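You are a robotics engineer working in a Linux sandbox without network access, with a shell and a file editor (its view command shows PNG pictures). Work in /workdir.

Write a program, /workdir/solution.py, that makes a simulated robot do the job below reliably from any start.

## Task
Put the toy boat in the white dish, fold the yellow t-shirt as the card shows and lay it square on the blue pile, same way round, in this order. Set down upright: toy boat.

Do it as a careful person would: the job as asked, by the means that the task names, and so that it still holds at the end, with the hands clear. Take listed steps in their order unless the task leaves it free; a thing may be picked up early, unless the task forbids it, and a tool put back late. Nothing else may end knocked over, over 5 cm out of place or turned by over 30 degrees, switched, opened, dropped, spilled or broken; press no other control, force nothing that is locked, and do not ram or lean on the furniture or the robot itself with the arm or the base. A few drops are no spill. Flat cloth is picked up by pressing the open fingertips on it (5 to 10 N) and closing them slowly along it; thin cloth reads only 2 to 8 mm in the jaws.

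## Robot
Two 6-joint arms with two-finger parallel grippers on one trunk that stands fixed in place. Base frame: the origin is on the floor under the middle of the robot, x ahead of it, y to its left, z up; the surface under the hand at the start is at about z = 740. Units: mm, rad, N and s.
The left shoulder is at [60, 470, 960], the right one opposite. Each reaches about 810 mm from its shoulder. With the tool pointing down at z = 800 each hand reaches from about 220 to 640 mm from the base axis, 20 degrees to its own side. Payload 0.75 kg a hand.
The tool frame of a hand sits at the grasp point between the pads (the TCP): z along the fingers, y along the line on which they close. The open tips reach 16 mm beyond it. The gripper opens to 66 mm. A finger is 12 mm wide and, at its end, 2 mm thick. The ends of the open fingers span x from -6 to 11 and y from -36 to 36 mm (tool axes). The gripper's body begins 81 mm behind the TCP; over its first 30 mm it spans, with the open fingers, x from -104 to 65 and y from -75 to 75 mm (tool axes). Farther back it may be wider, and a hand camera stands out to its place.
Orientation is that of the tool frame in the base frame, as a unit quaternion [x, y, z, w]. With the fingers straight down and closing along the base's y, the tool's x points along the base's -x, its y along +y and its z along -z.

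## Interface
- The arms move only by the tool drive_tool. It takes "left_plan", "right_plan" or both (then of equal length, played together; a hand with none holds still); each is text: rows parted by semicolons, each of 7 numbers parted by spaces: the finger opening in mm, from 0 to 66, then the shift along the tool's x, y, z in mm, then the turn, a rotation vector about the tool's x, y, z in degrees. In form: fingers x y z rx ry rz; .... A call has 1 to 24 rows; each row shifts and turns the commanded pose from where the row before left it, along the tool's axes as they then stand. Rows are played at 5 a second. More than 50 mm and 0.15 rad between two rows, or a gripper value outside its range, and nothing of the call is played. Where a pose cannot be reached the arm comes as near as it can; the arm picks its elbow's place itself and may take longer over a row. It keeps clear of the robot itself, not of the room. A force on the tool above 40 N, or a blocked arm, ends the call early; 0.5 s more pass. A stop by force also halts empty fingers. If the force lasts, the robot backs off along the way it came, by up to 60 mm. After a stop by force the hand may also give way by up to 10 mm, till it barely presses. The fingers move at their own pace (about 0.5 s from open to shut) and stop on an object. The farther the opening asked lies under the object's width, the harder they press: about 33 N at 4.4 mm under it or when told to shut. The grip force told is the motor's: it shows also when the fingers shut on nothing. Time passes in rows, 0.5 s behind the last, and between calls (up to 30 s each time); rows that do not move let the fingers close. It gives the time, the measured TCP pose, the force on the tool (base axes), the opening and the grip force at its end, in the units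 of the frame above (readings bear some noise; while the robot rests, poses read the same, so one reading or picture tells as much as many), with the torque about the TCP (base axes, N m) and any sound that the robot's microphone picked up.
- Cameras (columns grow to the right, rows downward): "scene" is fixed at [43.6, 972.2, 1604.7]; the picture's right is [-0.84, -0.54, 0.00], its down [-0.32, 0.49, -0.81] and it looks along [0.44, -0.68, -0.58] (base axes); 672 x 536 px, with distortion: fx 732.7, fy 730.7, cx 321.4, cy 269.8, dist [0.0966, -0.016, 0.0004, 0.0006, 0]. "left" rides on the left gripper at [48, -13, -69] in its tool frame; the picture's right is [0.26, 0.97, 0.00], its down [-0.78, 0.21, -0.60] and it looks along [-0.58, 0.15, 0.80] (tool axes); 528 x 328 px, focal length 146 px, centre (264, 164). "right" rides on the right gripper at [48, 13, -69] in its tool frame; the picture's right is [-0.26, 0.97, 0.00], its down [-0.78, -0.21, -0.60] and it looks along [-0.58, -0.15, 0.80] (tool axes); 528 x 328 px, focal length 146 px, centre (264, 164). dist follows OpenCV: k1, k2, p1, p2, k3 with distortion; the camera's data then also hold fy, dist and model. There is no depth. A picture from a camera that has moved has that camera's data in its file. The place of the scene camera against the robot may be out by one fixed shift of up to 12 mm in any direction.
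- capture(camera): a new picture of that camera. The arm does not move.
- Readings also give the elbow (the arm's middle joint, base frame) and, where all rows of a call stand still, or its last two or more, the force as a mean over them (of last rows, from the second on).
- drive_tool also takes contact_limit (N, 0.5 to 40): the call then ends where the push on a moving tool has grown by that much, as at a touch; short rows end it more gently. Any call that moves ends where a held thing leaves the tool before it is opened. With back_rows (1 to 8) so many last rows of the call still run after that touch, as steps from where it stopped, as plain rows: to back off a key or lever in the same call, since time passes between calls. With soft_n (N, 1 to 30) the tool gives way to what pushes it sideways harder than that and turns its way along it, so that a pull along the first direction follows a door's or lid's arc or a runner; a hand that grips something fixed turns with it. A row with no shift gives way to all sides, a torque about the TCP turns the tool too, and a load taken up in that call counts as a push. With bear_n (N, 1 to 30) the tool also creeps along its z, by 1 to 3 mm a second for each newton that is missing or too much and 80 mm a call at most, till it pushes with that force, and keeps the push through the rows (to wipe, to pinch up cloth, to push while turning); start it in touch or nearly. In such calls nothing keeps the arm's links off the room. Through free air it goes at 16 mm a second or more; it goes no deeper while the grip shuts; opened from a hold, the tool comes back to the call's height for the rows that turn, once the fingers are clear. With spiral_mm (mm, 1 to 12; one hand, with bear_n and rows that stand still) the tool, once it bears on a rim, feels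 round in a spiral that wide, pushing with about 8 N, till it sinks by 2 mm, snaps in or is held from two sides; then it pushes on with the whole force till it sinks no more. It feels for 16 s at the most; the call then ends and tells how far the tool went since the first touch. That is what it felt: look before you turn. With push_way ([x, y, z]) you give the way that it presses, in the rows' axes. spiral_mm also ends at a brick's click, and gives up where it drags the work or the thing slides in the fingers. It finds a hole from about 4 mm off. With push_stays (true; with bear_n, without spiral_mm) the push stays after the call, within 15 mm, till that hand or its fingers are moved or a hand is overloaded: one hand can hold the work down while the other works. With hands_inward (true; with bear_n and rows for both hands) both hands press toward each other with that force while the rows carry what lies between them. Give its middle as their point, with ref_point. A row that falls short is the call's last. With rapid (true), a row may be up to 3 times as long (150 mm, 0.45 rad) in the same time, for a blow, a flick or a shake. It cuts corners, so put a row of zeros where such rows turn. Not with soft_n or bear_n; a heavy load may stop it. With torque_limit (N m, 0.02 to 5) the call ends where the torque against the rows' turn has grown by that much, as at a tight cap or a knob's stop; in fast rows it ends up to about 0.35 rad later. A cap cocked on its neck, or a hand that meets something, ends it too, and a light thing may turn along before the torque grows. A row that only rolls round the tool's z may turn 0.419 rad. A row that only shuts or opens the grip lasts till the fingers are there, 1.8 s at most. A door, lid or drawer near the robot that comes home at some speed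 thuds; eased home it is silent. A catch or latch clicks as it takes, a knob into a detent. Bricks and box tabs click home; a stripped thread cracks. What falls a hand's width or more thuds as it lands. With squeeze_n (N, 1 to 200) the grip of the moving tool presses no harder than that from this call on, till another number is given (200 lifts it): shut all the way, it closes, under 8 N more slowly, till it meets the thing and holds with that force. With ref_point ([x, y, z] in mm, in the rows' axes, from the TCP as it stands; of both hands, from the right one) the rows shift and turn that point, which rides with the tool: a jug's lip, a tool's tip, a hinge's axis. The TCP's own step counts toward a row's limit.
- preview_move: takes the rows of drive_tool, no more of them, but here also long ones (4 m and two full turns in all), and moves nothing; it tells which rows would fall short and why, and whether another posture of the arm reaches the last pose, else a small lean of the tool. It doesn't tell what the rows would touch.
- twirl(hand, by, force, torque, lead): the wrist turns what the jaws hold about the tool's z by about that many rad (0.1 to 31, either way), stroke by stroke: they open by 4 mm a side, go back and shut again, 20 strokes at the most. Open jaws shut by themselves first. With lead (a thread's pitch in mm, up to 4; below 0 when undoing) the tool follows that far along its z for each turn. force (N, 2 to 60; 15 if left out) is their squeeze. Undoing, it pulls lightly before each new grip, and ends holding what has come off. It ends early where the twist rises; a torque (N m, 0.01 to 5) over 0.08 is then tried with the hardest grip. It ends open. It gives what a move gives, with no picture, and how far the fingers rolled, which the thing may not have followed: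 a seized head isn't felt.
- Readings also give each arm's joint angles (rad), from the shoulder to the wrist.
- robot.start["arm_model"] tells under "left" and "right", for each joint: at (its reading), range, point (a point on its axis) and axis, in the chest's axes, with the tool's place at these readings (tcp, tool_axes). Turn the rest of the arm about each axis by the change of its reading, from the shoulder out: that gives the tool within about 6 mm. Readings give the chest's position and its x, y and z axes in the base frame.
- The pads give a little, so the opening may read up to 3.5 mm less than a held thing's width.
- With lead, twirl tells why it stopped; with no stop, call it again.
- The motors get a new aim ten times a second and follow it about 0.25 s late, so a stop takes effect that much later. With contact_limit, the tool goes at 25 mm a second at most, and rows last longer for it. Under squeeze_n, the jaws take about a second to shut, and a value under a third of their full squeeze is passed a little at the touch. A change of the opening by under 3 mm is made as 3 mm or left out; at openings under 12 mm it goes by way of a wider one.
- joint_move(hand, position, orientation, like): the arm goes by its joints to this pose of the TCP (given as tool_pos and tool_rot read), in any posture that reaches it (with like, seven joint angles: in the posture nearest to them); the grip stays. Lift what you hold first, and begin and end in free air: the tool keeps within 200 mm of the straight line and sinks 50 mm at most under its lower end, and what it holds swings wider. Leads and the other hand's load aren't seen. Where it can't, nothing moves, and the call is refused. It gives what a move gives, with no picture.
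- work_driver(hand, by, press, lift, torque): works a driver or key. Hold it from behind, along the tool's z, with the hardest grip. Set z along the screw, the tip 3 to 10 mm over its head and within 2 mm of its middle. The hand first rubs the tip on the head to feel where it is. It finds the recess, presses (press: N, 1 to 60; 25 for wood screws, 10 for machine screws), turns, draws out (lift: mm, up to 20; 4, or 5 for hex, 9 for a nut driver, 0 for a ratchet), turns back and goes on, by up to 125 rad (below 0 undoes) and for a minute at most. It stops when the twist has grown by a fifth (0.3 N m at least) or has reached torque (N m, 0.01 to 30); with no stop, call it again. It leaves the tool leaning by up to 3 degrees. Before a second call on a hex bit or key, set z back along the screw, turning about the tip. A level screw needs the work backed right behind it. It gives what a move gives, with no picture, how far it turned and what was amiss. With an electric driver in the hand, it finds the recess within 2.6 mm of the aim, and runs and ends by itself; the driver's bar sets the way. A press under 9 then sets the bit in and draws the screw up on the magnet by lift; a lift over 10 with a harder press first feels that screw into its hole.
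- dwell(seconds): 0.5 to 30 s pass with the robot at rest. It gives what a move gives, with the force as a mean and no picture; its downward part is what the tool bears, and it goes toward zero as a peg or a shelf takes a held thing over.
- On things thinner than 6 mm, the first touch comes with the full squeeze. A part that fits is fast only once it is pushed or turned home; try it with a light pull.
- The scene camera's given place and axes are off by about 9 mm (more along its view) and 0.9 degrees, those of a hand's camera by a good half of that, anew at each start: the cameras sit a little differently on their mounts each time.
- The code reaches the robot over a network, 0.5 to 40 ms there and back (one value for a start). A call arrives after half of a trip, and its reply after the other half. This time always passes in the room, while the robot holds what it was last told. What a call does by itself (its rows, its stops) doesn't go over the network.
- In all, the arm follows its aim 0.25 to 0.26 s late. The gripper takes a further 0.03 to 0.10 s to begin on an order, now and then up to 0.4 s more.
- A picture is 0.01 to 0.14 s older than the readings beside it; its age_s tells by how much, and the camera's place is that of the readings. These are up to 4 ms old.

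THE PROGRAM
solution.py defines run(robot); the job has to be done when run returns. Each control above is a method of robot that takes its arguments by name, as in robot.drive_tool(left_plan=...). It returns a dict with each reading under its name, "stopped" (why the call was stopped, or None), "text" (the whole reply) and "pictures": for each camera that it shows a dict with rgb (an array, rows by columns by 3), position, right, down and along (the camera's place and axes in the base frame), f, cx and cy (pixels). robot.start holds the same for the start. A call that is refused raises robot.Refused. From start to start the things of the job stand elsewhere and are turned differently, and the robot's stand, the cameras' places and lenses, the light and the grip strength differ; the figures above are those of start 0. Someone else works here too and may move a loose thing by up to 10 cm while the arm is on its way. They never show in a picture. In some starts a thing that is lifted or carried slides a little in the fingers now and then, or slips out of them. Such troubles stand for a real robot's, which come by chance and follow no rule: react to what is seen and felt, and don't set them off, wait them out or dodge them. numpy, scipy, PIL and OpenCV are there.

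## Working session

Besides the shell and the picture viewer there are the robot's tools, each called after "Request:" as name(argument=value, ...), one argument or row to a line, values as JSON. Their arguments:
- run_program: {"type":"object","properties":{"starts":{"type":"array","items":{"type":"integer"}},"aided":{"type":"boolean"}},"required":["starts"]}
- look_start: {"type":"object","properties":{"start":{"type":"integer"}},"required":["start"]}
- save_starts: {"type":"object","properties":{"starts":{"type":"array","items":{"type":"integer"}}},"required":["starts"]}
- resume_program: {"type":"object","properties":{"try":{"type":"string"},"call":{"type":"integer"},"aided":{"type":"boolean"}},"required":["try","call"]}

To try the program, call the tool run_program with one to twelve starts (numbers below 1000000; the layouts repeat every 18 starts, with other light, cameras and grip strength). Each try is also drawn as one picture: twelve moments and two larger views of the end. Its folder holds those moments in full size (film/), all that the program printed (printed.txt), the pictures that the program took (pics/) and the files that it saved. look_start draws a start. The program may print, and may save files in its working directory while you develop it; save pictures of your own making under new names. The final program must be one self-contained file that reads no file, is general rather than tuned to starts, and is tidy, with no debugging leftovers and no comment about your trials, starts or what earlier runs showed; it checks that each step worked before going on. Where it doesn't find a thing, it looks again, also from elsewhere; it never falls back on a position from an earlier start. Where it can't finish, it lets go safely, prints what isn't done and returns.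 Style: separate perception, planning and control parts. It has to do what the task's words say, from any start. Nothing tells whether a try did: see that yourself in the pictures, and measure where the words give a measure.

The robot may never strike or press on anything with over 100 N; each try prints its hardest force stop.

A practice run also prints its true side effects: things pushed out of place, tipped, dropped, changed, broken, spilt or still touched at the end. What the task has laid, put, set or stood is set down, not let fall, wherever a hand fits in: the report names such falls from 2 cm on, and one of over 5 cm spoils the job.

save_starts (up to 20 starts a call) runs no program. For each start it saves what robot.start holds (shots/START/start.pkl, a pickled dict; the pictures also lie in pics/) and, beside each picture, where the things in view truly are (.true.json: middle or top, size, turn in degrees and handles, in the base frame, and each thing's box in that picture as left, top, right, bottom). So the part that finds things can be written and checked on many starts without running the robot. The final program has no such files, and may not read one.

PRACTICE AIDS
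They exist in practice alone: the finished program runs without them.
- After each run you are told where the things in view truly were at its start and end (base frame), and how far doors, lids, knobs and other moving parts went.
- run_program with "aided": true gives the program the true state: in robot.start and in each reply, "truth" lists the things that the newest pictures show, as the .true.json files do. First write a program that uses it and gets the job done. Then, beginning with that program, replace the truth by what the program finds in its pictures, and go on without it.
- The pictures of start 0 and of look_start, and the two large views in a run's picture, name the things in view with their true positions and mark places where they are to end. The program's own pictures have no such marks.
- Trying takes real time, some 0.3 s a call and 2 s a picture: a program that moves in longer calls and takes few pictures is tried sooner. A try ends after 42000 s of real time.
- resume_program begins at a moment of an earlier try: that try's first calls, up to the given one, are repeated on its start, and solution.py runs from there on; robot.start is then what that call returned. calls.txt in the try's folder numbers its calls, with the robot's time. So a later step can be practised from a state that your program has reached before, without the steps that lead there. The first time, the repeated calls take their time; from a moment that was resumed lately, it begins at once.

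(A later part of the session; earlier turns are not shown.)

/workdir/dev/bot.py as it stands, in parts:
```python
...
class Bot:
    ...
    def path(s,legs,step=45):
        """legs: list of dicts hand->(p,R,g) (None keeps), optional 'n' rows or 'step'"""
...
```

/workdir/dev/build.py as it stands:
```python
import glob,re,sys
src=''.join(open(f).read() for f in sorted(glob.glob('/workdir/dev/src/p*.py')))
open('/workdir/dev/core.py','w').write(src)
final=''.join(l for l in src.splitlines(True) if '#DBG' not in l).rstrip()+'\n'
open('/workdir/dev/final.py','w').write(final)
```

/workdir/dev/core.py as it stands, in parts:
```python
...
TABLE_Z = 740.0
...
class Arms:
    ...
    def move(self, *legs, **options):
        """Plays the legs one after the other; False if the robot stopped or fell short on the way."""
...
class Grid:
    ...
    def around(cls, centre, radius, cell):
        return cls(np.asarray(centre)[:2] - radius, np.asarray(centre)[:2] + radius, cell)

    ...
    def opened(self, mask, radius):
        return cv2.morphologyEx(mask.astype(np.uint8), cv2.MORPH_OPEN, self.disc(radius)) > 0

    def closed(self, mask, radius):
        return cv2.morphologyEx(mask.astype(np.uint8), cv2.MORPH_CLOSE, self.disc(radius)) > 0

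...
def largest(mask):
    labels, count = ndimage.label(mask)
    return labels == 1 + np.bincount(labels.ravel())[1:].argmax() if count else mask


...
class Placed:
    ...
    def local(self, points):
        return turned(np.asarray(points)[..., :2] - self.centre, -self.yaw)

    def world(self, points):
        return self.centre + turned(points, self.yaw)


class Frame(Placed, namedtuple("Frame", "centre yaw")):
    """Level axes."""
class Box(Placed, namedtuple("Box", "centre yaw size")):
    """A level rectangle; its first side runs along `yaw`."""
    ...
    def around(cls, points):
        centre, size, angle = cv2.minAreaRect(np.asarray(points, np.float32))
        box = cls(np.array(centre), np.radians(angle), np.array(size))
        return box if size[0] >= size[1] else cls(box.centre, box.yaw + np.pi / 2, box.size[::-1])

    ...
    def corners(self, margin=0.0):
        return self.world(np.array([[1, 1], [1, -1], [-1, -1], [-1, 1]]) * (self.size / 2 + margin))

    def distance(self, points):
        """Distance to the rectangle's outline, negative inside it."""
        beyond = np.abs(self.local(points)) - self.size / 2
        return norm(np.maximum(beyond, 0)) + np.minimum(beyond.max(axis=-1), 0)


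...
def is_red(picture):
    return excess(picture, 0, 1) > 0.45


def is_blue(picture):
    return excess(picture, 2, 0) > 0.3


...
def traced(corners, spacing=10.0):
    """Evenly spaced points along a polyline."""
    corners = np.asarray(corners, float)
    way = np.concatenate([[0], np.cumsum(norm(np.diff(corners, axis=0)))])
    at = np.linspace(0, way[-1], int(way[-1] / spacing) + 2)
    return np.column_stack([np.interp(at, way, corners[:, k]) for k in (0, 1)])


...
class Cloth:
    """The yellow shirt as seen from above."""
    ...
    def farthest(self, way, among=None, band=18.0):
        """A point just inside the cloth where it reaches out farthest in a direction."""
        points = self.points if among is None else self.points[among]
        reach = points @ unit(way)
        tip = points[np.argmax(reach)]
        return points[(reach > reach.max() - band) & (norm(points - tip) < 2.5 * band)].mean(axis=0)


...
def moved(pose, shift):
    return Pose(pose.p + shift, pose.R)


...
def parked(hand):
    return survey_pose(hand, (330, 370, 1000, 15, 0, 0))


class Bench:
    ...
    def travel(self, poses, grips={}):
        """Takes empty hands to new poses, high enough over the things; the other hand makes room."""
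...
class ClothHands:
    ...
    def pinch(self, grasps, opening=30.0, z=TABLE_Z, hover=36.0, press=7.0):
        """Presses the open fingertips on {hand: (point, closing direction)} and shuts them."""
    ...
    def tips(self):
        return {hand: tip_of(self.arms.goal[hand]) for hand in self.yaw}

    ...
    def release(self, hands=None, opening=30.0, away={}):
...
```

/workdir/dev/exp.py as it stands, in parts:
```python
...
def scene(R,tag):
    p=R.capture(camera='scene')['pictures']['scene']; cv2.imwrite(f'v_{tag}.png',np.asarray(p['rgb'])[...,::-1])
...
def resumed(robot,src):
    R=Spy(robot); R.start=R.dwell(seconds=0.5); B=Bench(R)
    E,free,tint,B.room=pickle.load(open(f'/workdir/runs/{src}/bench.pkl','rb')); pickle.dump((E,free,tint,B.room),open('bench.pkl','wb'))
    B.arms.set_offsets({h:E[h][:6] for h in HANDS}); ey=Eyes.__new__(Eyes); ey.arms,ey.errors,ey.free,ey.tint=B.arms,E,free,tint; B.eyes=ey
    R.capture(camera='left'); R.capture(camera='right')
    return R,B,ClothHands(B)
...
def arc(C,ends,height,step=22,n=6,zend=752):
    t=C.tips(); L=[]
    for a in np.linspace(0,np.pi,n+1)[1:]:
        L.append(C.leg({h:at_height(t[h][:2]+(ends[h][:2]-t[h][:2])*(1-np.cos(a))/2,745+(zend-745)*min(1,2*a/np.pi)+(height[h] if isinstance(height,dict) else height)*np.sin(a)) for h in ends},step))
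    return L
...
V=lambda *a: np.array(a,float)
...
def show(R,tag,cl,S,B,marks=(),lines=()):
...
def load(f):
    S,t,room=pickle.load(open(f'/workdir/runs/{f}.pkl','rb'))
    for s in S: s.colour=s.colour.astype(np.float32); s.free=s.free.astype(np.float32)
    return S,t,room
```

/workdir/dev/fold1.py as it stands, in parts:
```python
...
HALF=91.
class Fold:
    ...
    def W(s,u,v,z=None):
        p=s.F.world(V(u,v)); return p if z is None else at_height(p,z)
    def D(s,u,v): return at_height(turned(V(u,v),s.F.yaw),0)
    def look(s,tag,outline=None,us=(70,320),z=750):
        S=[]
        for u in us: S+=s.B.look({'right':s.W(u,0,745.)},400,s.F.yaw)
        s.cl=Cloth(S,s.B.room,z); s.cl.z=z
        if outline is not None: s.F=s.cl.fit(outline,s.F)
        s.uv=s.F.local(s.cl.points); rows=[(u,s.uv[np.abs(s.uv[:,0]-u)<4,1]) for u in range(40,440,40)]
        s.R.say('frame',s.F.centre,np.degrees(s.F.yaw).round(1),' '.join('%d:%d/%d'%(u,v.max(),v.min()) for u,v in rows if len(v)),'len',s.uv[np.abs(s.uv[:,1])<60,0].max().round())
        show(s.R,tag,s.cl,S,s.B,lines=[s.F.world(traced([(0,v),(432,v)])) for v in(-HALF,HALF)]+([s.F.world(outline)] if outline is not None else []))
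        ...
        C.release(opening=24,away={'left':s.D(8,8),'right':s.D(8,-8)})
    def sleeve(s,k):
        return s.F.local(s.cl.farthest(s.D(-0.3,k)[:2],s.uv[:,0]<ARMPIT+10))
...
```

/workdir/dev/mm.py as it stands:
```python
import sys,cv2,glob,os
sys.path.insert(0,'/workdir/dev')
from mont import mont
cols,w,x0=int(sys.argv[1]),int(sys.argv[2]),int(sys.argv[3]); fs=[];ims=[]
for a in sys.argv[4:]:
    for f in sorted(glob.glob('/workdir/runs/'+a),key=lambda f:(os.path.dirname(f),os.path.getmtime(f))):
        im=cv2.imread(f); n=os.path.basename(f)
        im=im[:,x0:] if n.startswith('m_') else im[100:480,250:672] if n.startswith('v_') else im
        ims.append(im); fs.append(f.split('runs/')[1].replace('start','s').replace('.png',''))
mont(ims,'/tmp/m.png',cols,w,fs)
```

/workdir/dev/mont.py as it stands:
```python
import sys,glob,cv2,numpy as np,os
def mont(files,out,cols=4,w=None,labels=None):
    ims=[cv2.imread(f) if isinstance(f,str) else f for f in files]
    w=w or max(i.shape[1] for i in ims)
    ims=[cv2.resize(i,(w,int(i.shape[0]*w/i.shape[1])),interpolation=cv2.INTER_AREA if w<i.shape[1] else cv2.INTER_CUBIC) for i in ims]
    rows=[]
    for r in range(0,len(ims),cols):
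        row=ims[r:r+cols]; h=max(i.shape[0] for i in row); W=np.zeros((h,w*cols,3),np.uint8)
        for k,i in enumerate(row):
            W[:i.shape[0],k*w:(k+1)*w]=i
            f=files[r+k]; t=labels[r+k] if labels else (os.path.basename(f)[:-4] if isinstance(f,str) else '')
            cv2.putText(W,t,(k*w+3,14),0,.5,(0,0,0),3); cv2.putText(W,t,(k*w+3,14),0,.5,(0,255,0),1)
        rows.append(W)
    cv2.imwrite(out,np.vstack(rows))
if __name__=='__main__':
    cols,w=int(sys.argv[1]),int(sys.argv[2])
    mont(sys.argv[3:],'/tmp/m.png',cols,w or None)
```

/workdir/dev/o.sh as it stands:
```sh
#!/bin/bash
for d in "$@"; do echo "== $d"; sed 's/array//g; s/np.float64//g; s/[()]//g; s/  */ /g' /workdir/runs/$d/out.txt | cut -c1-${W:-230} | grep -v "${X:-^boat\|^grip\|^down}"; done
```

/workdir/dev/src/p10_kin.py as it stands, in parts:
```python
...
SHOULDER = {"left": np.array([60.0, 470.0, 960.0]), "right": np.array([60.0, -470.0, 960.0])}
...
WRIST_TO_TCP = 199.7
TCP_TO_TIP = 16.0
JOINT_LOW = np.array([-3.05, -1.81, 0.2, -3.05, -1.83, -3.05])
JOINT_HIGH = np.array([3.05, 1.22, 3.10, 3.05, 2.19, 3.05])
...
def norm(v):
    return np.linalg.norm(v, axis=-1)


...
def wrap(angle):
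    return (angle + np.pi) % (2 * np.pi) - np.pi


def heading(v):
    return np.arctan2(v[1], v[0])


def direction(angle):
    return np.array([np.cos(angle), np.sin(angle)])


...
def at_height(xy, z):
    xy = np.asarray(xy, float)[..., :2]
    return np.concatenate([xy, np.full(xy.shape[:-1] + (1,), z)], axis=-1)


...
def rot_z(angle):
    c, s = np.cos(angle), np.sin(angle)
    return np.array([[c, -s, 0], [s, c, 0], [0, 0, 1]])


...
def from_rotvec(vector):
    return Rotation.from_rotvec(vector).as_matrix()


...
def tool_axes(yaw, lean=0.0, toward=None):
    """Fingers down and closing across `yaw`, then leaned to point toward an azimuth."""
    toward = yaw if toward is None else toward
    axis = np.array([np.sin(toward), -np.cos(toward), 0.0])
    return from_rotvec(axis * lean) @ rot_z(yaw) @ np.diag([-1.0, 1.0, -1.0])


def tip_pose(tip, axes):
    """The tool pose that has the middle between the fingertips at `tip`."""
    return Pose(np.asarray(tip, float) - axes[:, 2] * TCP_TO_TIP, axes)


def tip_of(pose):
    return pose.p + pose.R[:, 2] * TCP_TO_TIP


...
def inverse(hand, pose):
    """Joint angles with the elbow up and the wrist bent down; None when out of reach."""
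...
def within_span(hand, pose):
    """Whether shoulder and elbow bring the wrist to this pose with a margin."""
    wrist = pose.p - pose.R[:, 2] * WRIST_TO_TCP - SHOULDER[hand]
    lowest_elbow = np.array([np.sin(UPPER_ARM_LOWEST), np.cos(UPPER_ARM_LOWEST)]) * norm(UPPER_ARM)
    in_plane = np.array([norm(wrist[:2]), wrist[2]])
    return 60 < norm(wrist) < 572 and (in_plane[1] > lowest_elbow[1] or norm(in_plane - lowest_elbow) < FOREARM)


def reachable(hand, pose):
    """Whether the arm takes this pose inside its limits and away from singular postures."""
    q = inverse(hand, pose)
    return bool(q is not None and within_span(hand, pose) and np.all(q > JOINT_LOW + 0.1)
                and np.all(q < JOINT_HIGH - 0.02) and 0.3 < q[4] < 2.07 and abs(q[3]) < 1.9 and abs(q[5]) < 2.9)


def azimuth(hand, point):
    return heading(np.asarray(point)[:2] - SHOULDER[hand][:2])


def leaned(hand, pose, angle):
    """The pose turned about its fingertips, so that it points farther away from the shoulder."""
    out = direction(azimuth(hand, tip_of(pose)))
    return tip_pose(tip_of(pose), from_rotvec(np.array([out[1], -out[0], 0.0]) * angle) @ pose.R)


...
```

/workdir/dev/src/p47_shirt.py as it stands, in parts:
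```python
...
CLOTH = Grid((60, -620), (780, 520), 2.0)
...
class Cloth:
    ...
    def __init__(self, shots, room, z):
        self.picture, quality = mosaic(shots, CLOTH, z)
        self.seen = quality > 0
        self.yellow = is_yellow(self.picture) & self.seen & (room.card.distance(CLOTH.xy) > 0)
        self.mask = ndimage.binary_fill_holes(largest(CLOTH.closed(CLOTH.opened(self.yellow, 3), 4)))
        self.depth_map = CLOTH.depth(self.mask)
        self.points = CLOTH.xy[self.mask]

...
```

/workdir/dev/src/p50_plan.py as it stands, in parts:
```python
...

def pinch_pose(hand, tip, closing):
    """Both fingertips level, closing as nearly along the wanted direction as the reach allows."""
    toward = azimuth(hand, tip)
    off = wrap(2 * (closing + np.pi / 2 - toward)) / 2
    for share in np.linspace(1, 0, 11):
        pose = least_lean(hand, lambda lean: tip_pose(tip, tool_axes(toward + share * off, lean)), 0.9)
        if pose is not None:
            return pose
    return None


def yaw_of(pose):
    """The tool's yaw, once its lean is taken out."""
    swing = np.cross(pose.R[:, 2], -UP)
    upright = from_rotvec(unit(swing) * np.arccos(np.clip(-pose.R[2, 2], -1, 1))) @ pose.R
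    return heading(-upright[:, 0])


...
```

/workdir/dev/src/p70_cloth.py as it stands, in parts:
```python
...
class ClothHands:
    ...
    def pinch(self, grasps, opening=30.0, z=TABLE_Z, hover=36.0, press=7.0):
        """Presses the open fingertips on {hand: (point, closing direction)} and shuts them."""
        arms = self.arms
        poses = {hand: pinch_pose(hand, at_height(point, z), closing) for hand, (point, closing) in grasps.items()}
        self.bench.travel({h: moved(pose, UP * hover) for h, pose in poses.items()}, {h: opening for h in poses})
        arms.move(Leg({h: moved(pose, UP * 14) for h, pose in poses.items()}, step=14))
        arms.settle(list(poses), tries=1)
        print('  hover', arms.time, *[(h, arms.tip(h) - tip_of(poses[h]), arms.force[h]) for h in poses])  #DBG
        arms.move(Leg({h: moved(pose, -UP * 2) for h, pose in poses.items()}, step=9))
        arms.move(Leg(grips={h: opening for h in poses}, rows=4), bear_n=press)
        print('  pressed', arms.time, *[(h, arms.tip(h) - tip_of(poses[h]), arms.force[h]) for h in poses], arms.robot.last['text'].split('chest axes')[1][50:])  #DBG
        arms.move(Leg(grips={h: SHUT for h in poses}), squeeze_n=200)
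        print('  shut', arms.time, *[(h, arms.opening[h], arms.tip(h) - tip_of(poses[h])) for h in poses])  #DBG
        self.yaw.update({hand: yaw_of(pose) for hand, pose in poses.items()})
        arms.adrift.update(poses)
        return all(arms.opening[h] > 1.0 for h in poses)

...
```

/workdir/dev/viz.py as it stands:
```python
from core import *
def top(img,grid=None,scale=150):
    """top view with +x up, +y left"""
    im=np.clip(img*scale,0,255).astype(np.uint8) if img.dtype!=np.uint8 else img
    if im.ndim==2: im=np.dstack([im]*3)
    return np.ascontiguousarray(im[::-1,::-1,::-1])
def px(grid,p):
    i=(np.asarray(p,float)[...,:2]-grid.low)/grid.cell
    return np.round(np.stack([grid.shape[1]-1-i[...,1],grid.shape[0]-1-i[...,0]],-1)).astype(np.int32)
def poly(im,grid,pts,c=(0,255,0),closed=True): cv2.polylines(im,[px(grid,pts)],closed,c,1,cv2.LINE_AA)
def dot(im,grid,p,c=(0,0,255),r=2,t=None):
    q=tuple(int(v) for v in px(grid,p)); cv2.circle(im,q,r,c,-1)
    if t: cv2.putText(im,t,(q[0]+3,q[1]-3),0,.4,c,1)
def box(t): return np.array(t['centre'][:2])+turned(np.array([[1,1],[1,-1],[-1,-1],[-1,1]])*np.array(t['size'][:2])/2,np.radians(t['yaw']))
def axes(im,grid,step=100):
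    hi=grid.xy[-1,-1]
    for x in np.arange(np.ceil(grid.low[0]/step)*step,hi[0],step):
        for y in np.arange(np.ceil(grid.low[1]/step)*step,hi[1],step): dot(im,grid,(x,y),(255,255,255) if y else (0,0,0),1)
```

```bash
cd /workdir; cat runs/015_start6/out.txt | cut -c1-260; tail -5 runs/015_start6/printed.txt
```

```text
right hand would fall short: row 7, 8, 9, 10, 11, 12, 13, 14, 15, 16, 17, 18, 19, 20, 21, 22 (row 7: the arm would meet the robot's body; short by 4.0 mm and 0.0 rad; no clear posture reaches the last pose from here)
right -420 740 0/0: 230 B | -0.7/0: 220 B | 0.7/0: 240 B | 1.5/0: 240 B | -1.5/0: 240 B | 0/0.4: 180 B
right -420 790 0/0: 220 B | -0.7/0: 210 B | 0.7/0: 230 B | 1.5/0: 230 B | -1.5/0: 230 B | 0/0.4: 190 B
right -420 860 0/0: 160 B | -0.7/0: 180 B | 0.7/0: 190 B | 1.5/0: 200 B | -1.5/0: 200 B | 0/0.4: 160 B
right -300 740 0/0: 240 B | -0.7/0: 230 B | 0.7/0: 250 B | 1.5/0: 240 B | -1.5/0: 230 B | 0/0.4: 200 B
right -300 790 0/0: 220 B | -0.7/0: 190 B | 0.7/0: 230 B | 1.5/0: 220 B | -1.5/0: 220 B | 0/0.4: 200 B
right -300 860 0/0: ok | -0.7/0: ok | 0.7/0: ok | 1.5/0: ok | -1.5/0: ok | 0/0.4: ok
right -200 740 0/0: 240 B | -0.7/0: 230 B | 0.7/0: 250 B | 1.5/0: 230 B | -1.5/0: 220 B | 0/0.4: 210 B
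right -200 790 0/0: 230 B | -0.7/0: 200 B | 0.7/0: 230 B | 1.5/0: 220 B | -1.5/0: 210 B | 0/0.4: 200 B
right -200 860 0/0: ok | -0.7/0: ok | 0.7/0: ok | 1.5/0: ok | -1.5/0: ok | 0/0.4: ok
right -60 740 0/0: 240 B | -0.7/0: 230 B | 0.7/0: 250 B | 1.5/0: 220 B | -1.5/0: 230 B | 0/0.4: 210 B
right -60 790 0/0: 230 B | -0.7/0: 210 B | 0.7/0: 230 B | 1.5/0: 210 B | -1.5/0: 200 B | 0/0.4: 200 B
right -60 860 0/0: ok | -0.7/0: ok | 0.7/0: ok | 1.5/0: ok | -1.5/0: ok | 0/0.4: ok
right 40 740 0/0: 250 B | -0.7/0: 230 B | 0.7/0: 250 B | 1.5/0: 220 B | -1.5/0: 230 B | 0/0.4: 210 B
right 40 790 0/0: 230 B | -0.7/0: 210 B | 0.7/0: 230 B | 1.5/0: 210 B | -1.5/0: 200 B | 0/0.4: 200 B
right 40 860 0/0: ok | -0.7/0: ok | 0.7/0: ok | 1.5/0: ok | -1.5/0: ok | 0/0.4: 280  2 (row 1: the arm is stretched; s
left -150 740 0/0: 260 B | -0.7/0: 260 B | 0.7/0: 240 B | 1.5/0: 240 B | -1.5/0: 270 B | 0/0.4: 280  3, 4, 5, 6, 7, 9, 10, 11, 12, 13,
left -150 790 0/0: 240 B | -0.7/0: 240 B | 0.7/0: 220 B | 1.5/0: 210 B | -1.5/0: 220 B | 0/0.4: 280  9, 10, 11, 12, 13, 14, 15, 16, 17
left -150 860 0/0: ok | -0.7/0: ok | 0.7/0: ok | 1.5/0: ok | -1.5/0: ok | 0/0.4: 280  2 (row 1: the arm is stretched; s
left 0 740 0/0: 250 B | -0.7/0: 250 B | 0.7/0: 230 B | 1.5/0: 230 B | -1.5/0: 220 B | 0/0.4: 210 B
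left 0 790 0/0: 230 B | -0.7/0: 230 B | 0.7/0: 210 B | 1.5/0: 200 B | -1.5/0: 210 B | 0/0.4: 200 B
left 0 860 0/0: ok | -0.7/0: ok | 0.7/0: ok | 1.5/0: ok | -1.5/0: ok | 0/0.4: ok
left 200 740 0/0: 240 B | -0.7/0: 250 B | 0.7/0: 230 B | 1.5/0: 220 B | -1.5/0: 230 B | 0/0.4: 210 B
left 200 790 0/0: 230 B | -0.7/0: 230 B | 0.7/0: 200 B | 1.5/0: 210 B | -1.5/0: 220 B | 0/0.4: 200 B
left 200 860 0/0: ok | -0.7/0: ok | 0.7/0: ok | 1.5/0: ok | -1.5/0: ok | 0/0.4: ok
left 400 740 0/0: 230 B | -0.7/0: 240 B | 0.7/0: 220 B | 1.5/0: 240 B | -1.5/0: 250 B | 0/0.4: 190 B
left 400 790 0/0: 210 B | -0.7/0: 230 B | 0.7/0: 210 B | 1.5/0: 230 B | -1.5/0: 230 B | 0/0.4: 190 B
left 400 860 0/0: 160 B | -0.7/0: 180 B | 0.7/0: 180 B | 1.5/0: 190 B | -1.5/0: 190 B | 0/0.4: 160 B
```

```bash
cd /workdir; python3 - <<'E'
p='dev/src/p10_kin.py'; s=open(p).read()
s=s.replace('''def reachable(hand, pose):
    """Whether the arm takes this pose inside its limits and away from singular postures."""
    q = inverse(hand, pose)
    return bool(q is not None and within_span(hand, pose) and np.all(q > JOINT_LOW + 0.1)
                and np.all(q < JOINT_HIGH - 0.02) and 0.3 < q[4] < 2.07 and abs(q[3]) < 1.9 and abs(q[5]) < 2.9)
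''','''def clear_of_trunk(pose):
    """Whether the gripper stays off the robot's trunk, a low slab behind the table's edge."""
    tip = tip_of(pose)
    body = tip - pose.R[:, 2] * TIP_TO_BODY
    return tip[2] > TRUNK_TOP or (tip[0] > 205 and body[0] > 268 - 0.3 * (tip[2] - TABLE_Z))


def reachable(hand, pose):
    """Whether the arm takes this pose inside its limits and away from singular postures."""
    if not (within_span(hand, pose) and clear_of_trunk(pose)):
        return False
    q = inverse(hand, pose)
    return bool(np.all(q > JOINT_LOW + 0.1) and np.all(q < JOINT_HIGH - 0.02)
                and 0.3 < q[4] < 2.07 and abs(q[3]) < 1.9 and abs(q[5]) < 2.9)
''')
s=s.replace("TCP_TO_TIP = 16.0\n","TCP_TO_TIP, TIP_TO_BODY = 16.0, 97.0\nTRUNK_TOP = 865.0\n")
s=s[:s.index('def leaned')]+'''def leaned(pose, angle, toward):
    """The pose turned about its fingertips, so that it points more toward an azimuth."""
    return tip_pose(tip_of(pose), from_rotvec(np.array([np.sin(toward), -np.cos(toward), 0.0]) * angle) @ pose.R)


def made_reachable(hand, pose):
    """The pose with as little lean added or taken away as lets the arm reach it; None if none does."""
    if reachable(hand, pose):
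        return pose
    out = azimuth(hand, tip_of(pose))
    straight_wrist = within_span(hand, pose) and inverse(hand, pose)[4] < 1.2
    for sign in (-1, 1) if straight_wrist else (1, -1):
        for angle in np.arange(0.0, 1.7, 0.02):
            trial = leaned(pose, sign * angle, out)
            for _ in range(20):
                trial = trial if clear_of_trunk(trial) else leaned(trial, 0.04, np.pi)
            if reachable(hand, trial):
                return trial
    return None


'''
open(p,'w').write(s)
p='dev/src/p50_plan.py'; s=open(p).read()
old=s[s.index('def pinch_pose'):s.index('def yaw_of')]
s=s.replace(old,'''def pinch_pose(hand, tip, closing):
    """Both fingertips level, closing as nearly along the wanted direction as the reach allows."""
    toward = azimuth(hand, tip)
    yaws, leans = np.meshgrid(toward + np.radians(np.arange(-110, 111, 5)), np.arange(-0.72, 0.9, 0.03))
    cost = 0.6 * wrap(2 * (yaws + np.pi / 2 - closing)) ** 2 / 4 + leans ** 2 + 0.01 * np.abs(yaws - toward)
    wrist = tip[:2] - SHOULDER[hand][:2] - np.moveaxis(direction(yaws) * np.sin(leans), 0, -1) * (WRIST_TO_TCP + TCP_TO_TIP)
    cost[norm(wrist) > 572] = np.inf
    for index in np.argsort(cost, axis=None)[:np.isfinite(cost).sum()]:
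        pose = tip_pose(tip, tool_axes(yaws.flat[index], leans.flat[index]))
        if reachable(hand, pose):
            return pose
    return None


''')
open(p,'w').write(s)
p='dev/src/p70_cloth.py'; s=open(p).read()
s=s.replace("arms.robot.last['text'].split('chest axes')[1][50:])","'')")
open(p,'w').write(s)
E
python3 dev/build.py; cd dev; python3 - <<'E'
from exp import *
for h,p,c in(('right',(223,-118),132),('right',(689,-128),132),('left',(524,41),45),('right',(629,-65),45),('left',(441,-110),40),('left',(480,90),132),('right',(441,-169),40)):
    t0=time.time(); q=pinch_pose(h,V(*p,740),np.radians(c)); print(h,p,c,None if q is None else (np.degrees(heading(q.R[:,1])).round(),np.degrees(np.arccos(-q.R[2,2])).round(),inverse(h,q)),round(time.time()-t0,3))
for p in((262,-215,765),(250,-215,800),(275,-217,800)):
    t0=time.time(); q=made_reachable('left',tip_pose(p,tool_axes(-0.9))); print(p,q and q.R[:,2],time.time()-t0)
E
sed -n 150,160p ../runs/012_start6/calls.txt
```

```text
right (223, -118) 132 (np.float64(115.0), np.float64(31.0), array([1. , 0.8, 1.5, 0.3, 1.3, 0.4])) 0.031
right (689, -128) 132 (np.float64(129.0), np.float64(45.0), array([ 0.5,  1.2,  0.9,  0.4,  0.4, -0.6])) 0.001
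left (524, 41) 45 (np.float64(47.0), np.float64(17.0), array([0.7, 1. , 0.9, 0. , 0.9, 0. ])) 0.001
right (629, -65) 45 (np.float64(100.0), np.float64(43.0), array([ 0.7,  1.1,  0.9, -0.7,  0.6,  1.1])) 0.001
left (441, -110) 40 (np.float64(38.0), np.float64(36.0), array([ 1. ,  1.1,  0.9, -0.1,  0.5,  0.2])) 0.001
left (480, 90) 132 (np.float64(133.0), np.float64(0.0), array([ 0.7,  1. ,  0.9, -0. ,  1.2,  1.5])) 0.001
right (441, -169) 40 (np.float64(-142.0), np.float64(0.0), array([ 0.7,  0.7,  1.5,  0. ,  0.9, -1.6])) 0.001
(262, -215, 765) [ 0.  -0.7 -0.7] 0.007765293121337891
(250, -215, 800) [-0.  -0.7 -0.7] 0.0075511932373046875
(275, -217, 800) [ 0.2 -0.7 -0.7] 0.005029439926147461
150 202.8 s joint_move
151 204.9 s drive_tool
152 204.9 s capture
153 206.1 s drive_tool
154 206.8 s joint_move
155 208.9 s drive_tool
156 208.9 s capture
157 211.6 s drive_tool
158 212.5 s drive_tool
159 213.3 s drive_tool
160 214.2 s drive_tool
```

```bash
cd /workdir; python3 - <<'E'
p='dev/fold1.py'; s=open(p).read()
s=s[:s.index('    def sleeve(s,k):')]+'''    def sleeve(s,k,u=120):
        v=k*s.uv[np.abs(s.uv[:,0]-u)<8,1]; return V(u,k*(v.max()-12))
    def corner(s,k):
        return s.F.local(s.cl.farthest(s.D(1,k)[:2],band=26))
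    def flap(s,moves,shift=None):
        C=s.C; s.R.say('flap',moves)
        ok=C.pinch({h:(s.W(*a),s.F.yaw+np.pi/2) for h,(a,b,_) in moves.items()})
        if shift is not None:
            t=C.tips(); s.A.move(C.leg({h:t[h]+V(*shift,20) for h in t},14)); s.F=s.F._replace(centre=s.F.centre+shift)
        s.A.move(*arc(C,{h:s.W(*b) for h,(a,b,_) in moves.items()},{h:m[2] for h,m in moves.items()},zend=753))
        C.release(opening=24,away={h:s.D(0,10*np.sign(b[1]-a[1])) for h,(a,b,_) in moves.items()})
    def right(s):
        left=np.vstack([COLLAR,SHOULDER_SEAM,SIDE_SEAM,HEM[HEM[:,1]>-60]])
        a=s.corner(-1); s.flap({'right':(a,V(a[0]-15,-2*HALF-a[1]-12),42)}); s.look('r1',left)
        a=s.sleeve(-1); s.flap({'right':(a,V(a[0]-8,-2*HALF-a[1]-20),0.72*(-a[1]-HALF))}); s.look('r2',left)
    def left(s):
        a,b=s.sleeve(1),s.corner(1); shift=V(0,0)
        while norm(s.W(65,75)+shift-SHOULDER['left'][:2])>700: shift[1]+=5
        s.R.say('shift',shift)
        s.flap({'right':(a,V(a[0],2*HALF-a[1]+16),0.72*(a[1]-HALF)),'left':(b,V(b[0],2*HALF-b[1]+10),42)},shift)
        s.look('l',STRIP)
    def hem(s,peak=150,end=(55,790)):
        C,A=s.C,s.A; a,b=s.corner(1),s.corner(-1); s.R.say('hem',a,b)
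        C.pinch({'left':(s.W(*a),s.F.yaw),'right':(s.W(*b),s.F.yaw+np.pi/2)},opening=40)
        w=(a[1]-b[1])/2; T=lambda u,z:{'left':s.W(u,w,z),'right':s.W(u,-w,z)}; u0=(a[0]+b[0])/2; u1=end[0]
        A.move(C.leg(T(u0-15,770),15),C.leg(T(u0-150,740+peak),25),C.leg(T(u1+130,740+peak),25)); scene(s.R,'mid')
        A.move(C.leg(T(u1+15,end[1]+15),25),C.leg(T(*end),12))
        C.release(opening=24,away={'left':s.D(-8,0),'right':s.D(-8,0)})
        s.look('h',us=(70,),z=760); scene(s.R,'h')
STRIP=np.vstack([COLLAR,HEM[np.abs(HEM[:,1])<60]]+[traced([(60,v),(400,v)],20) for v in(-HALF,HALF)])
'''
open(p,'w').write(s)
E
cat > solution.py <<'E'
import sys; sys.path.insert(0,'/workdir/dev')
from fold1 import *
def run(robot):
    R,B,C=resumed(robot,'006_start6')
    f=Fold(R,B,C,Frame(V(273,-309),np.radians(42)))
    try:
        f.look('lay',FLAT_OUTLINE,z=745)
        f.right(); f.left(); f.hem()
    except Exception: traceback.print_exc(file=sys.stdout)
E
```

```text
(no output)
```

Request:
resume_program(
  try="012_start6",
  call=156,
  aided=true,
)

```text
start 6: the program ran to its end; ended at 311 s after 73 calls; force stops 0; side effects: none; picture: runs/016_start6/film.png
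truly, at the start (base frame, mm): toy boat middle [507.0, -210.0, 757.0], turned 146.0 degrees; white dish top [580.0, 152.0, 745.0], turned -73.0 degrees; yellow t-shirt middle [397.0, -60.0, 768.0], its own corners (two of the hem, then the upper outer ends) [[341.0, -26.0, 742.0], [346.0, -118.0, 742.0], [369.0, -152.0, 741.0], [376.0, 31.0, 741.0]], the middle of its top edge [489.0, -105.0, 742.0], 20% lying open; folded blue t-shirt middle [350.0, 206.0, 771.0], turned -94.0 degrees; folded blue t-shirt middle [348.0, 194.0, 750.0], turned -96.0 degrees
truly, at the end (base frame, mm): toy boat middle [583.0, 150.0, 762.0], turned 150.0 degrees; white dish top [581.0, 152.0, 745.0], turned -72.0 degrees; yellow t-shirt middle [353.0, -218.0, 758.0], its own corners (two of the hem, then the upper outer ends) [[233.0, -255.0, 742.0], [346.0, -300.0, 781.0], [375.0, -249.0, 759.0], [364.0, -208.0, 769.0]], the middle of its top edge [274.0, -262.0, 742.0], 24% lying open; folded blue t-shirt middle [350.0, 206.0, 771.0], turned -94.0 degrees; folded blue t-shirt middle [348.0, 194.0, 750.0], turned -96.0 degrees; white dish middle [581.0, 152.0, 751.0], turned -72.0 degrees
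```

```bash
cd /workdir; X='hover\|pressed' dev/o.sh 016_start6; python3 dev/mm.py 3 500 170 '016_start6/m_[rlh]*.png' '016_start6/v_*.png'
```

```text
== 016_start6
[9 t=214.6 r=12] frame [ 273.5 -309.3] 41.8 40:131/-135 80:197/-190 120:208/-194 160:196/-189 200:160/-159 240:151/-160 280:159/-159 320:158/-158 360:158/-157 400:158/-152 len 435.0
[9 t=214.6 r=12] lay [[470.0, 87.0, 743.0], [682.0, -145.0, 747.0], [452.0, -351.0, 741.0], [233.0, -83.0, 741.0]] [272.0, -300.0, 742.0] 770.0
[9 t=214.6 r=12] flap {'right': [ 410.2, -133.5], [395.2, -60.5], 42}
 shut 226.4 'right', 4.0, [5.2, 3.4, 5.9]
[23 t=235.6 r=227] frame [ 285.4 -306.1] 40.5 40:136/-134 80:200/-186 120:206/-189 160:196/-183 200:117/-149 240:160/-137 280:158/-125 320:157/-107 360:156/-82 400:157/-80 len 436.0
[23 t=235.6 r=227] r1 [[491.0, 85.0, 744.0], [628.0, -110.0, 771.0], [463.0, -348.0, 741.0], [244.0, -78.0, 741.0]] [284.0, -298.0, 742.0] 774.0
[23 t=235.6 r=227] flap {'right': [ 120. , -177.8], [112. , -24.2], 62.51040078075422}
 shut 243.0 'right', 3.6, [-1.8, -0.4, 2. ]
[37 t=252.4 r=390] frame [ 290. -310.8] 41.2 40:138/-81 80:201/-83 120:212/-83 160:201/-82 200:160/-83 240:147/-87 280:158/-88 320:157/-88 360:156/-79 400:157/-76 len 433.0
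[37 t=252.4 r=390] r2 [[491.0, 83.0, 746.0], [622.0, -107.0, 775.0], [390.0, -268.0, 759.0], [244.0, -78.0, 741.0]] [289.0, -301.0, 742.0] 779.0
[37 t=252.4 r=390] shift [ 0. 25.]
[37 t=252.4 r=390] flap {'right': [120. , 201.5], [120. , -3.5], 79.58093499823752, 'left': [411.9, 140.6], [411.9, 51.4], 42}
 shut 266.1 'right', 4.4, [0.9, 1.6, 4.6] 'left', 3.2, [ 3.7, -7.2, 4.3]
[56 t=284.8 r=805] frame [ 273.3 -270.4] 38.8 40:58/-87 80:64/-88 120:67/-88 160:70/-86 200:74/-87 240:77/-89 280:81/-89 320:87/-86 360:88/-78 400:89/-72 len 439.0
[56 t=284.8 r=805] l [[563.0, 33.0, 762.0], [614.0, -76.0, 776.0], [378.0, -237.0, 760.0], [369.0, -190.0, 771.0]] [273.0, -266.0, 742.0] 784.0
[56 t=284.8 r=805] hem [415.2 69. ] [413.4 -52.2]
 shut 296.8 'left', 3.2, [ 3.4, -6.7, 5.2] 'right', 7.8, [ 9.5, -1.2, 9.4]
[72 t=310.6 r=1150] frame [ 273.3 -270.4] 38.8 40:74/-101 80:72/-105 120:72/-103 160:73/-103 200:60/32 len 199.0
[72 t=310.6 r=1150] h [[233.0, -255.0, 742.0], [346.0, -300.0, 781.0], [375.0, -249.0, 759.0], [364.0, -208.0, 769.0]] [274.0, -262.0, 742.0] 798.0
```

View /tmp/m.png

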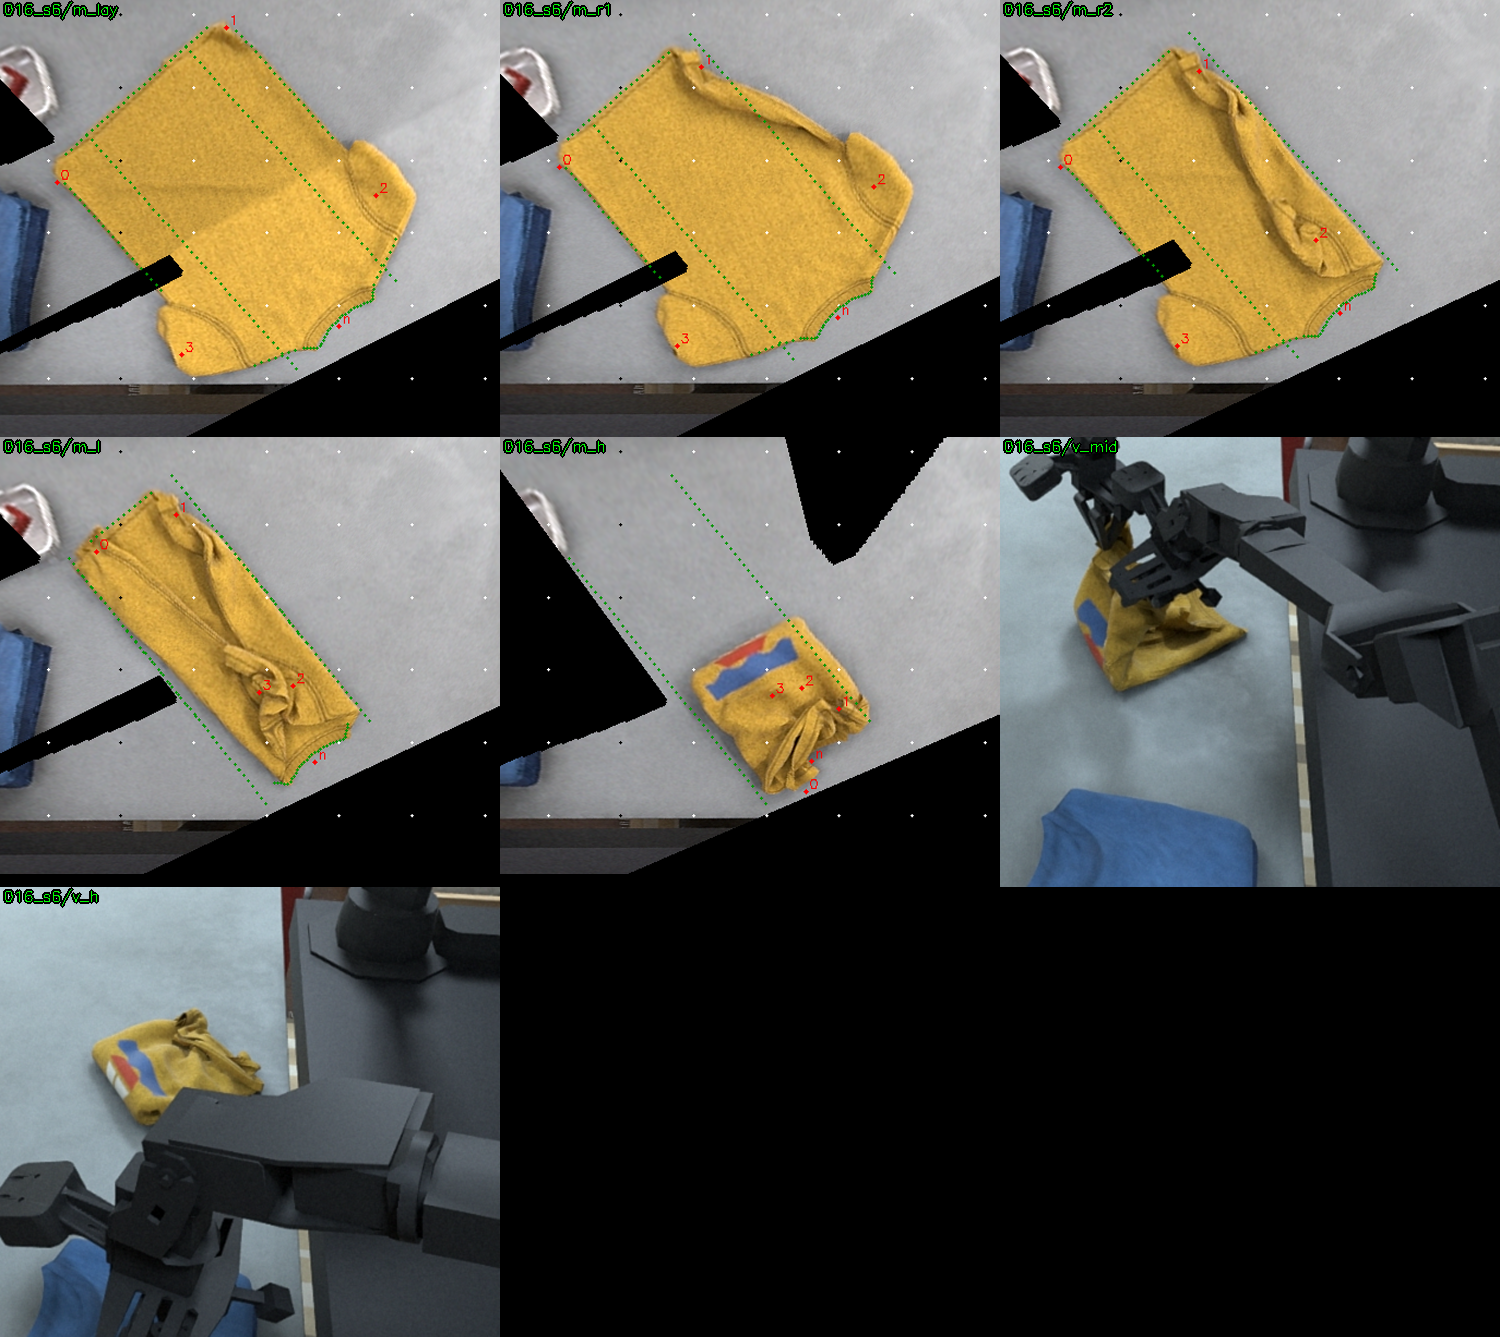

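```bash
cd /workdir; tail -2 runs/016_start6/calls.txt; cat >> dev/fold1.py <<'E'
class Move(Fold):
    def box(s,tag,z=762,hand='right',p=None,yaw=None):
        p=s.W(100,0,745.) if p is None else at_height(p,z)
        S=s.B.look({hand:p},330,s.F.yaw if yaw is None else yaw); s.cl=Cloth(S,s.B.room,z); s.cl.z=z
        b=Box.around(CLOTH.xy[CLOTH.opened(s.cl.mask,40)])
        k=int(np.round(wrap(s.F.yaw-b.yaw)/(np.pi/2))); b=Box(b.centre,wrap(b.yaw+k*np.pi/2),b.size[::-1] if k%2 else b.size)
        s.F=Frame(b.world(V(-b.size[0]/2,0)),b.yaw); s.b=b; s.R.say('box',b)
        show(s.R,tag,s.cl,S,s.B,lines=[traced(np.vstack([q.corners(),q.corners()[:1]])) for q in(b,s.B.room.pile)])
    def drag(s,shift):
        C=s.C; p=s.b.world(V(s.b.size[0]/2-14,0)); C.pinch({'right':(p,s.b.yaw)},opening=50)
        t=C.tips()['right']; s.A.move(C.leg({'right':t+V(0,0,10)},10),C.leg({'right':t+V(*shift,10)},16)); C.release(opening=36)
        s.F=s.F._replace(centre=s.F.centre+shift*0.7)
    def flip(s,start=20):
        C,A,b,P=s.C,s.A,s.b,s.B.room.pile; h='left'; L=b.size[0]-14
        p=b.world(V(b.size[0]/2-14,0)); C.pinch({h:(p,b.yaw)},opening=50); R0=A.goal[h].R; R1=rot_z(P.yaw-b.yaw)@R0; top=782
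        at=lambda xy,z,R:{h:tip_pose(at_height(xy,z),R)}; G=lambda u:P.world(V(u,0)); end=-b.size[0]/2+14+6
        A.move(Leg(at(b.world(V(b.size[0]/2-25,0)),790,R0),step=17),Leg(at(b.world(V(0,0)),740+L,R0),step=25),Leg(at(b.world(V(-30,0)),top+L+35,R0),step=20))
        scene(s.R,'up')
        A.move(Leg(at(G(end+L+start),top+L+35,R1),step=30),Leg(rows=2)); scene(s.R,'over')
        A.move(Leg(at(G(end+L+start-8),top+L-5,R1),step=14),Leg(at(G(end+L*0.55),top+L*0.72,R1),step=20),Leg(at(G(end+25),top+55,R1),step=20),Leg(at(G(end),top+14,R1),step=14))
        s.R.say('laid',A.tip(h),A.opening[h]); scene(s.R,'laid')
        C.release(opening=50,away={h:at_height(direction(P.yaw)*-12,0)})
        s.F=Frame(P.centre,P.yaw); s.box('pile',800,'left',P.centre-V(20,0),P.yaw); s.B.travel({h:parked(h) if 0 else moved(parked(h),V(0,-300,150))}); scene(s.R,'end')
E
cat > solution.py <<'E'
import sys; sys.path.insert(0,'/workdir/dev')
from fold1 import *
def run(robot):
    R,B,C=resumed(robot,'006_start6')
    f=Move(R,B,C,Frame(V(273,-270),np.radians(39)))
    try:
        f.box('h'); f.drag(V(15,75)); f.box('d'); f.flip()
    except Exception: traceback.print_exc(file=sys.stdout)
E
```

```text
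228 310.6 s capture
229 310.8 s capture
```

Request:
resume_program(
  try="016_start6",
  call=229,
  aided=true,
)

```text
start 6: the program ran to its end; ended at 356 s after 39 calls; force stops 0; side effects: none; picture: runs/017_start6/film.png
truly, at the start (base frame, mm): toy boat middle [507.0, -210.0, 757.0], turned 146.0 degrees; white dish top [580.0, 152.0, 745.0], turned -73.0 degrees; yellow t-shirt middle [397.0, -60.0, 768.0], its own corners (two of the hem, then the upper outer ends) [[341.0, -26.0, 742.0], [346.0, -118.0, 742.0], [369.0, -152.0, 741.0], [376.0, 31.0, 741.0]], the middle of its top edge [489.0, -105.0, 742.0], 20% lying open; folded blue t-shirt middle [350.0, 206.0, 771.0], turned -94.0 degrees; folded blue t-shirt middle [348.0, 194.0, 750.0], turned -96.0 degrees
truly, at the end (base frame, mm): toy boat middle [583.0, 150.0, 762.0], turned 150.0 degrees; white dish top [581.0, 152.0, 745.0], turned -72.0 degrees; yellow t-shirt middle [351.0, 188.0, 808.0], its own corners (two of the hem, then the upper outer ends) [[364.0, 182.0, 783.0], [383.0, 96.0, 772.0], [327.0, 147.0, 805.0], [288.0, 197.0, 799.0]], the middle of its top edge [378.0, 127.0, 783.0], 16% lying open; folded blue t-shirt middle [350.0, 206.0, 771.0], turned -94.0 degrees; folded blue t-shirt middle [348.0, 194.0, 750.0], turned -96.0 degrees
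```

```bash
cd /workdir; X='hover\|pressed' dev/o.sh 017_start6; python3 dev/mm.py 4 420 0 '017_start6/m_*.png' '017_start6/v_*.png'
```

```text
== 017_start6
[7 t=314.6 r=6] box Boxcentre=[ 342.2, -236.4], yaw=0.4636475906407118, size=[121.6, 176.2]
[7 t=314.6 r=6] h [[233.0, -255.0, 742.0], [346.0, -300.0, 781.0], [375.0, -249.0, 759.0], [364.0, -208.0, 769.0]] [274.0, -262.0, 742.0] 798.0
 shut 321.5 'right', 9.0, [-0.2, 0.8, 10.1]
[18 t=328.6 r=191] box Boxcentre=[ 358.2, -169.6], yaw=0.41822434890367033, size=[118.4, 185. ]
[18 t=328.6 r=191] d [[260.0, -200.0, 742.0], [366.0, -230.0, 779.0], [391.0, -187.0, 754.0], [376.0, -144.0, 775.0]] [290.0, -200.0, 742.0] 797.0
 shut 339.1 'left', 11.0, [ 5.2, -4.2, 12.7]
[31 t=349.2 r=646] laid [321. 202.2 802.7] 10.4
[37 t=354.3 r=703] box Boxcentre=[380.5, 145.5], yaw=0.3217505394672231, size=[108.1, 102.5]
[37 t=354.3 r=703] pile [[364.0, 182.0, 783.0], [383.0, 96.0, 772.0], [327.0, 147.0, 805.0], [288.0, 197.0, 799.0]] [378.0, 127.0, 783.0] 870.0
```

View /tmp/m.png

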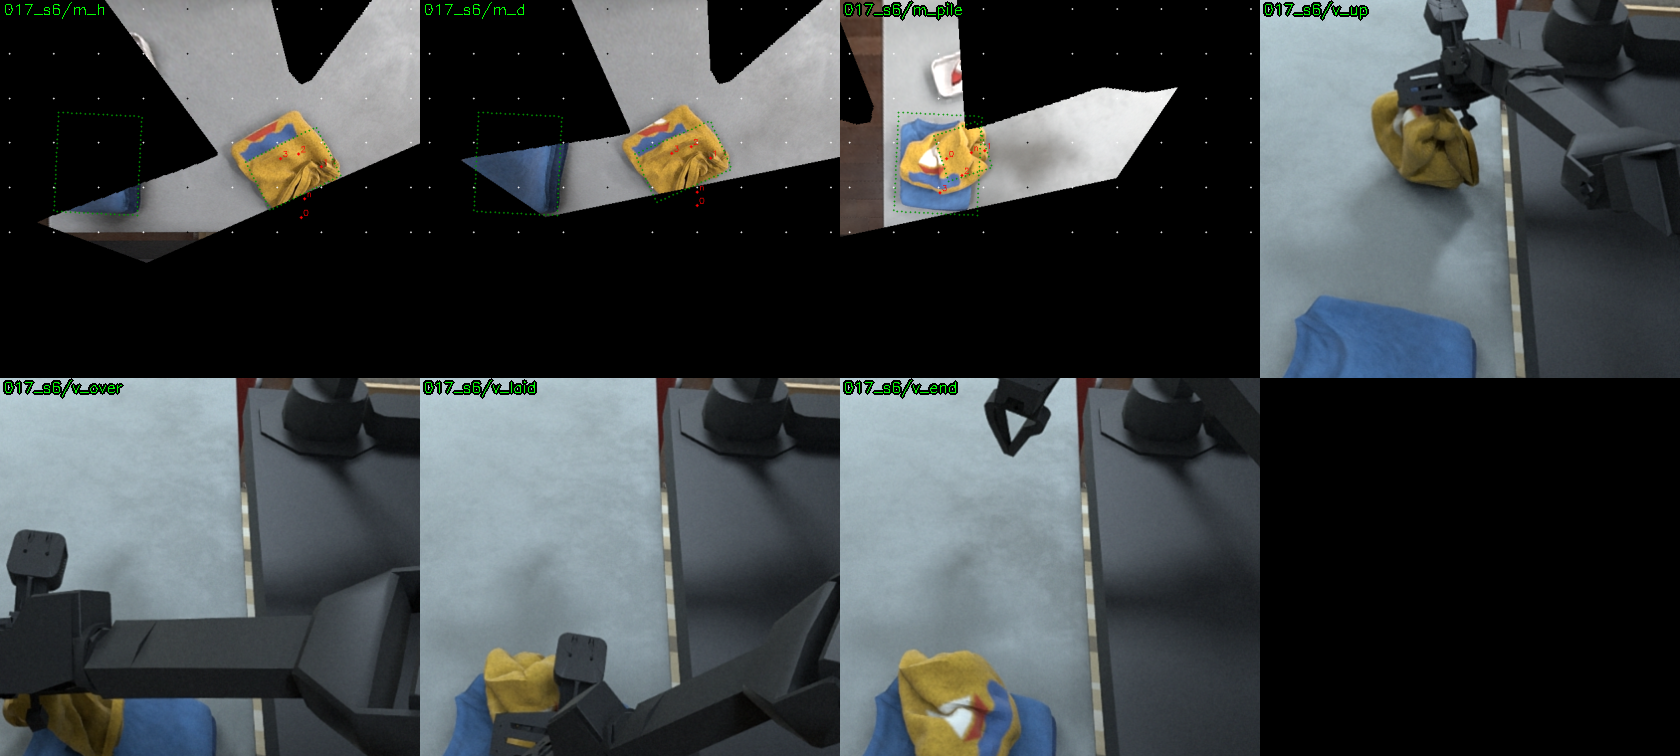

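```bash
cd /workdir; python3 - <<'E'
p='dev/src/p47_shirt.py'; s=open(p).read()
s=s.replace('''        self.mask = ndimage.binary_fill_holes(largest(CLOTH.closed(CLOTH.opened(self.yellow, 3), 4)))
''','''        yellow = CLOTH.opened(self.yellow, 2)
        printed = (is_red(self.picture) | is_blue(self.picture)) & CLOTH.closed(yellow, 30)
        printed &= (room.pile.distance(CLOTH.xy) > 10) & (room.dish.distance(CLOTH.xy) > 0)
        self.mask = ndimage.binary_fill_holes(largest(CLOTH.closed(yellow | printed, 4)))
''')
open(p,'w').write(s)
p='dev/fold1.py'; s=open(p).read()
s=s.replace("p=s.W(100,0,745.) if","p=s.W(60,0,745.) if").replace("s.B.look({hand:p},330,","s.B.look({hand:p},400,")
s=s.replace("b=Box.around(CLOTH.xy[CLOTH.opened(s.cl.mask,40)])","b=Box.around(CLOTH.xy[CLOTH.opened(CLOTH.closed(s.cl.mask,30),40)])")
s=s.replace("P.centre-V(20,0),P.yaw)","P.centre-V(45,0),P.yaw)")
s=s.replace("L=b.size[0]-14","L=b.size[0]+5")
open(p,'w').write(s)
E
python3 dev/build.py; cd dev; python3 - <<'E'
from exp import *
S,t,room=load('016_start6/s_h'); c=Cloth(S,room,762); print(Box.around(CLOTH.xy[CLOTH.opened(CLOTH.closed(c.mask,30),40)]))
E
```

```text
Box(centre=array([ 352.9, -226.3]), yaw=np.float64(0.6747408906274569), size=array([197.1, 180.2]))
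```

Request:
resume_program(
  try="016_start6",
  call=229,
  aided=true,
)

```text
start 6: the program ran to its end; ended at 363 s after 40 calls; force stops 0; side effects: none; picture: runs/018_start6/film.png
truly, at the start (base frame, mm): toy boat middle [507.0, -210.0, 757.0], turned 146.0 degrees; white dish top [580.0, 152.0, 745.0], turned -73.0 degrees; yellow t-shirt middle [397.0, -60.0, 768.0], its own corners (two of the hem, then the upper outer ends) [[341.0, -26.0, 742.0], [346.0, -118.0, 742.0], [369.0, -152.0, 741.0], [376.0, 31.0, 741.0]], the middle of its top edge [489.0, -105.0, 742.0], 20% lying open; folded blue t-shirt middle [350.0, 206.0, 771.0], turned -94.0 degrees; folded blue t-shirt middle [348.0, 194.0, 750.0], turned -96.0 degrees
truly, at the end (base frame, mm): toy boat middle [583.0, 150.0, 762.0], turned 150.0 degrees; white dish top [581.0, 152.0, 745.0], turned -72.0 degrees; yellow t-shirt middle [365.0, 206.0, 794.0], its own corners (two of the hem, then the upper outer ends) [[442.0, 300.0, 789.0], [430.0, 126.0, 788.0], [475.0, 167.0, 744.0], [327.0, 193.0, 792.0]], the middle of its top edge [436.0, 246.0, 798.0], 28% lying open; folded blue t-shirt middle [350.0, 206.0, 771.0], turned -94.0 degrees; folded blue t-shirt middle [348.0, 194.0, 750.0], turned -96.0 degrees
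```

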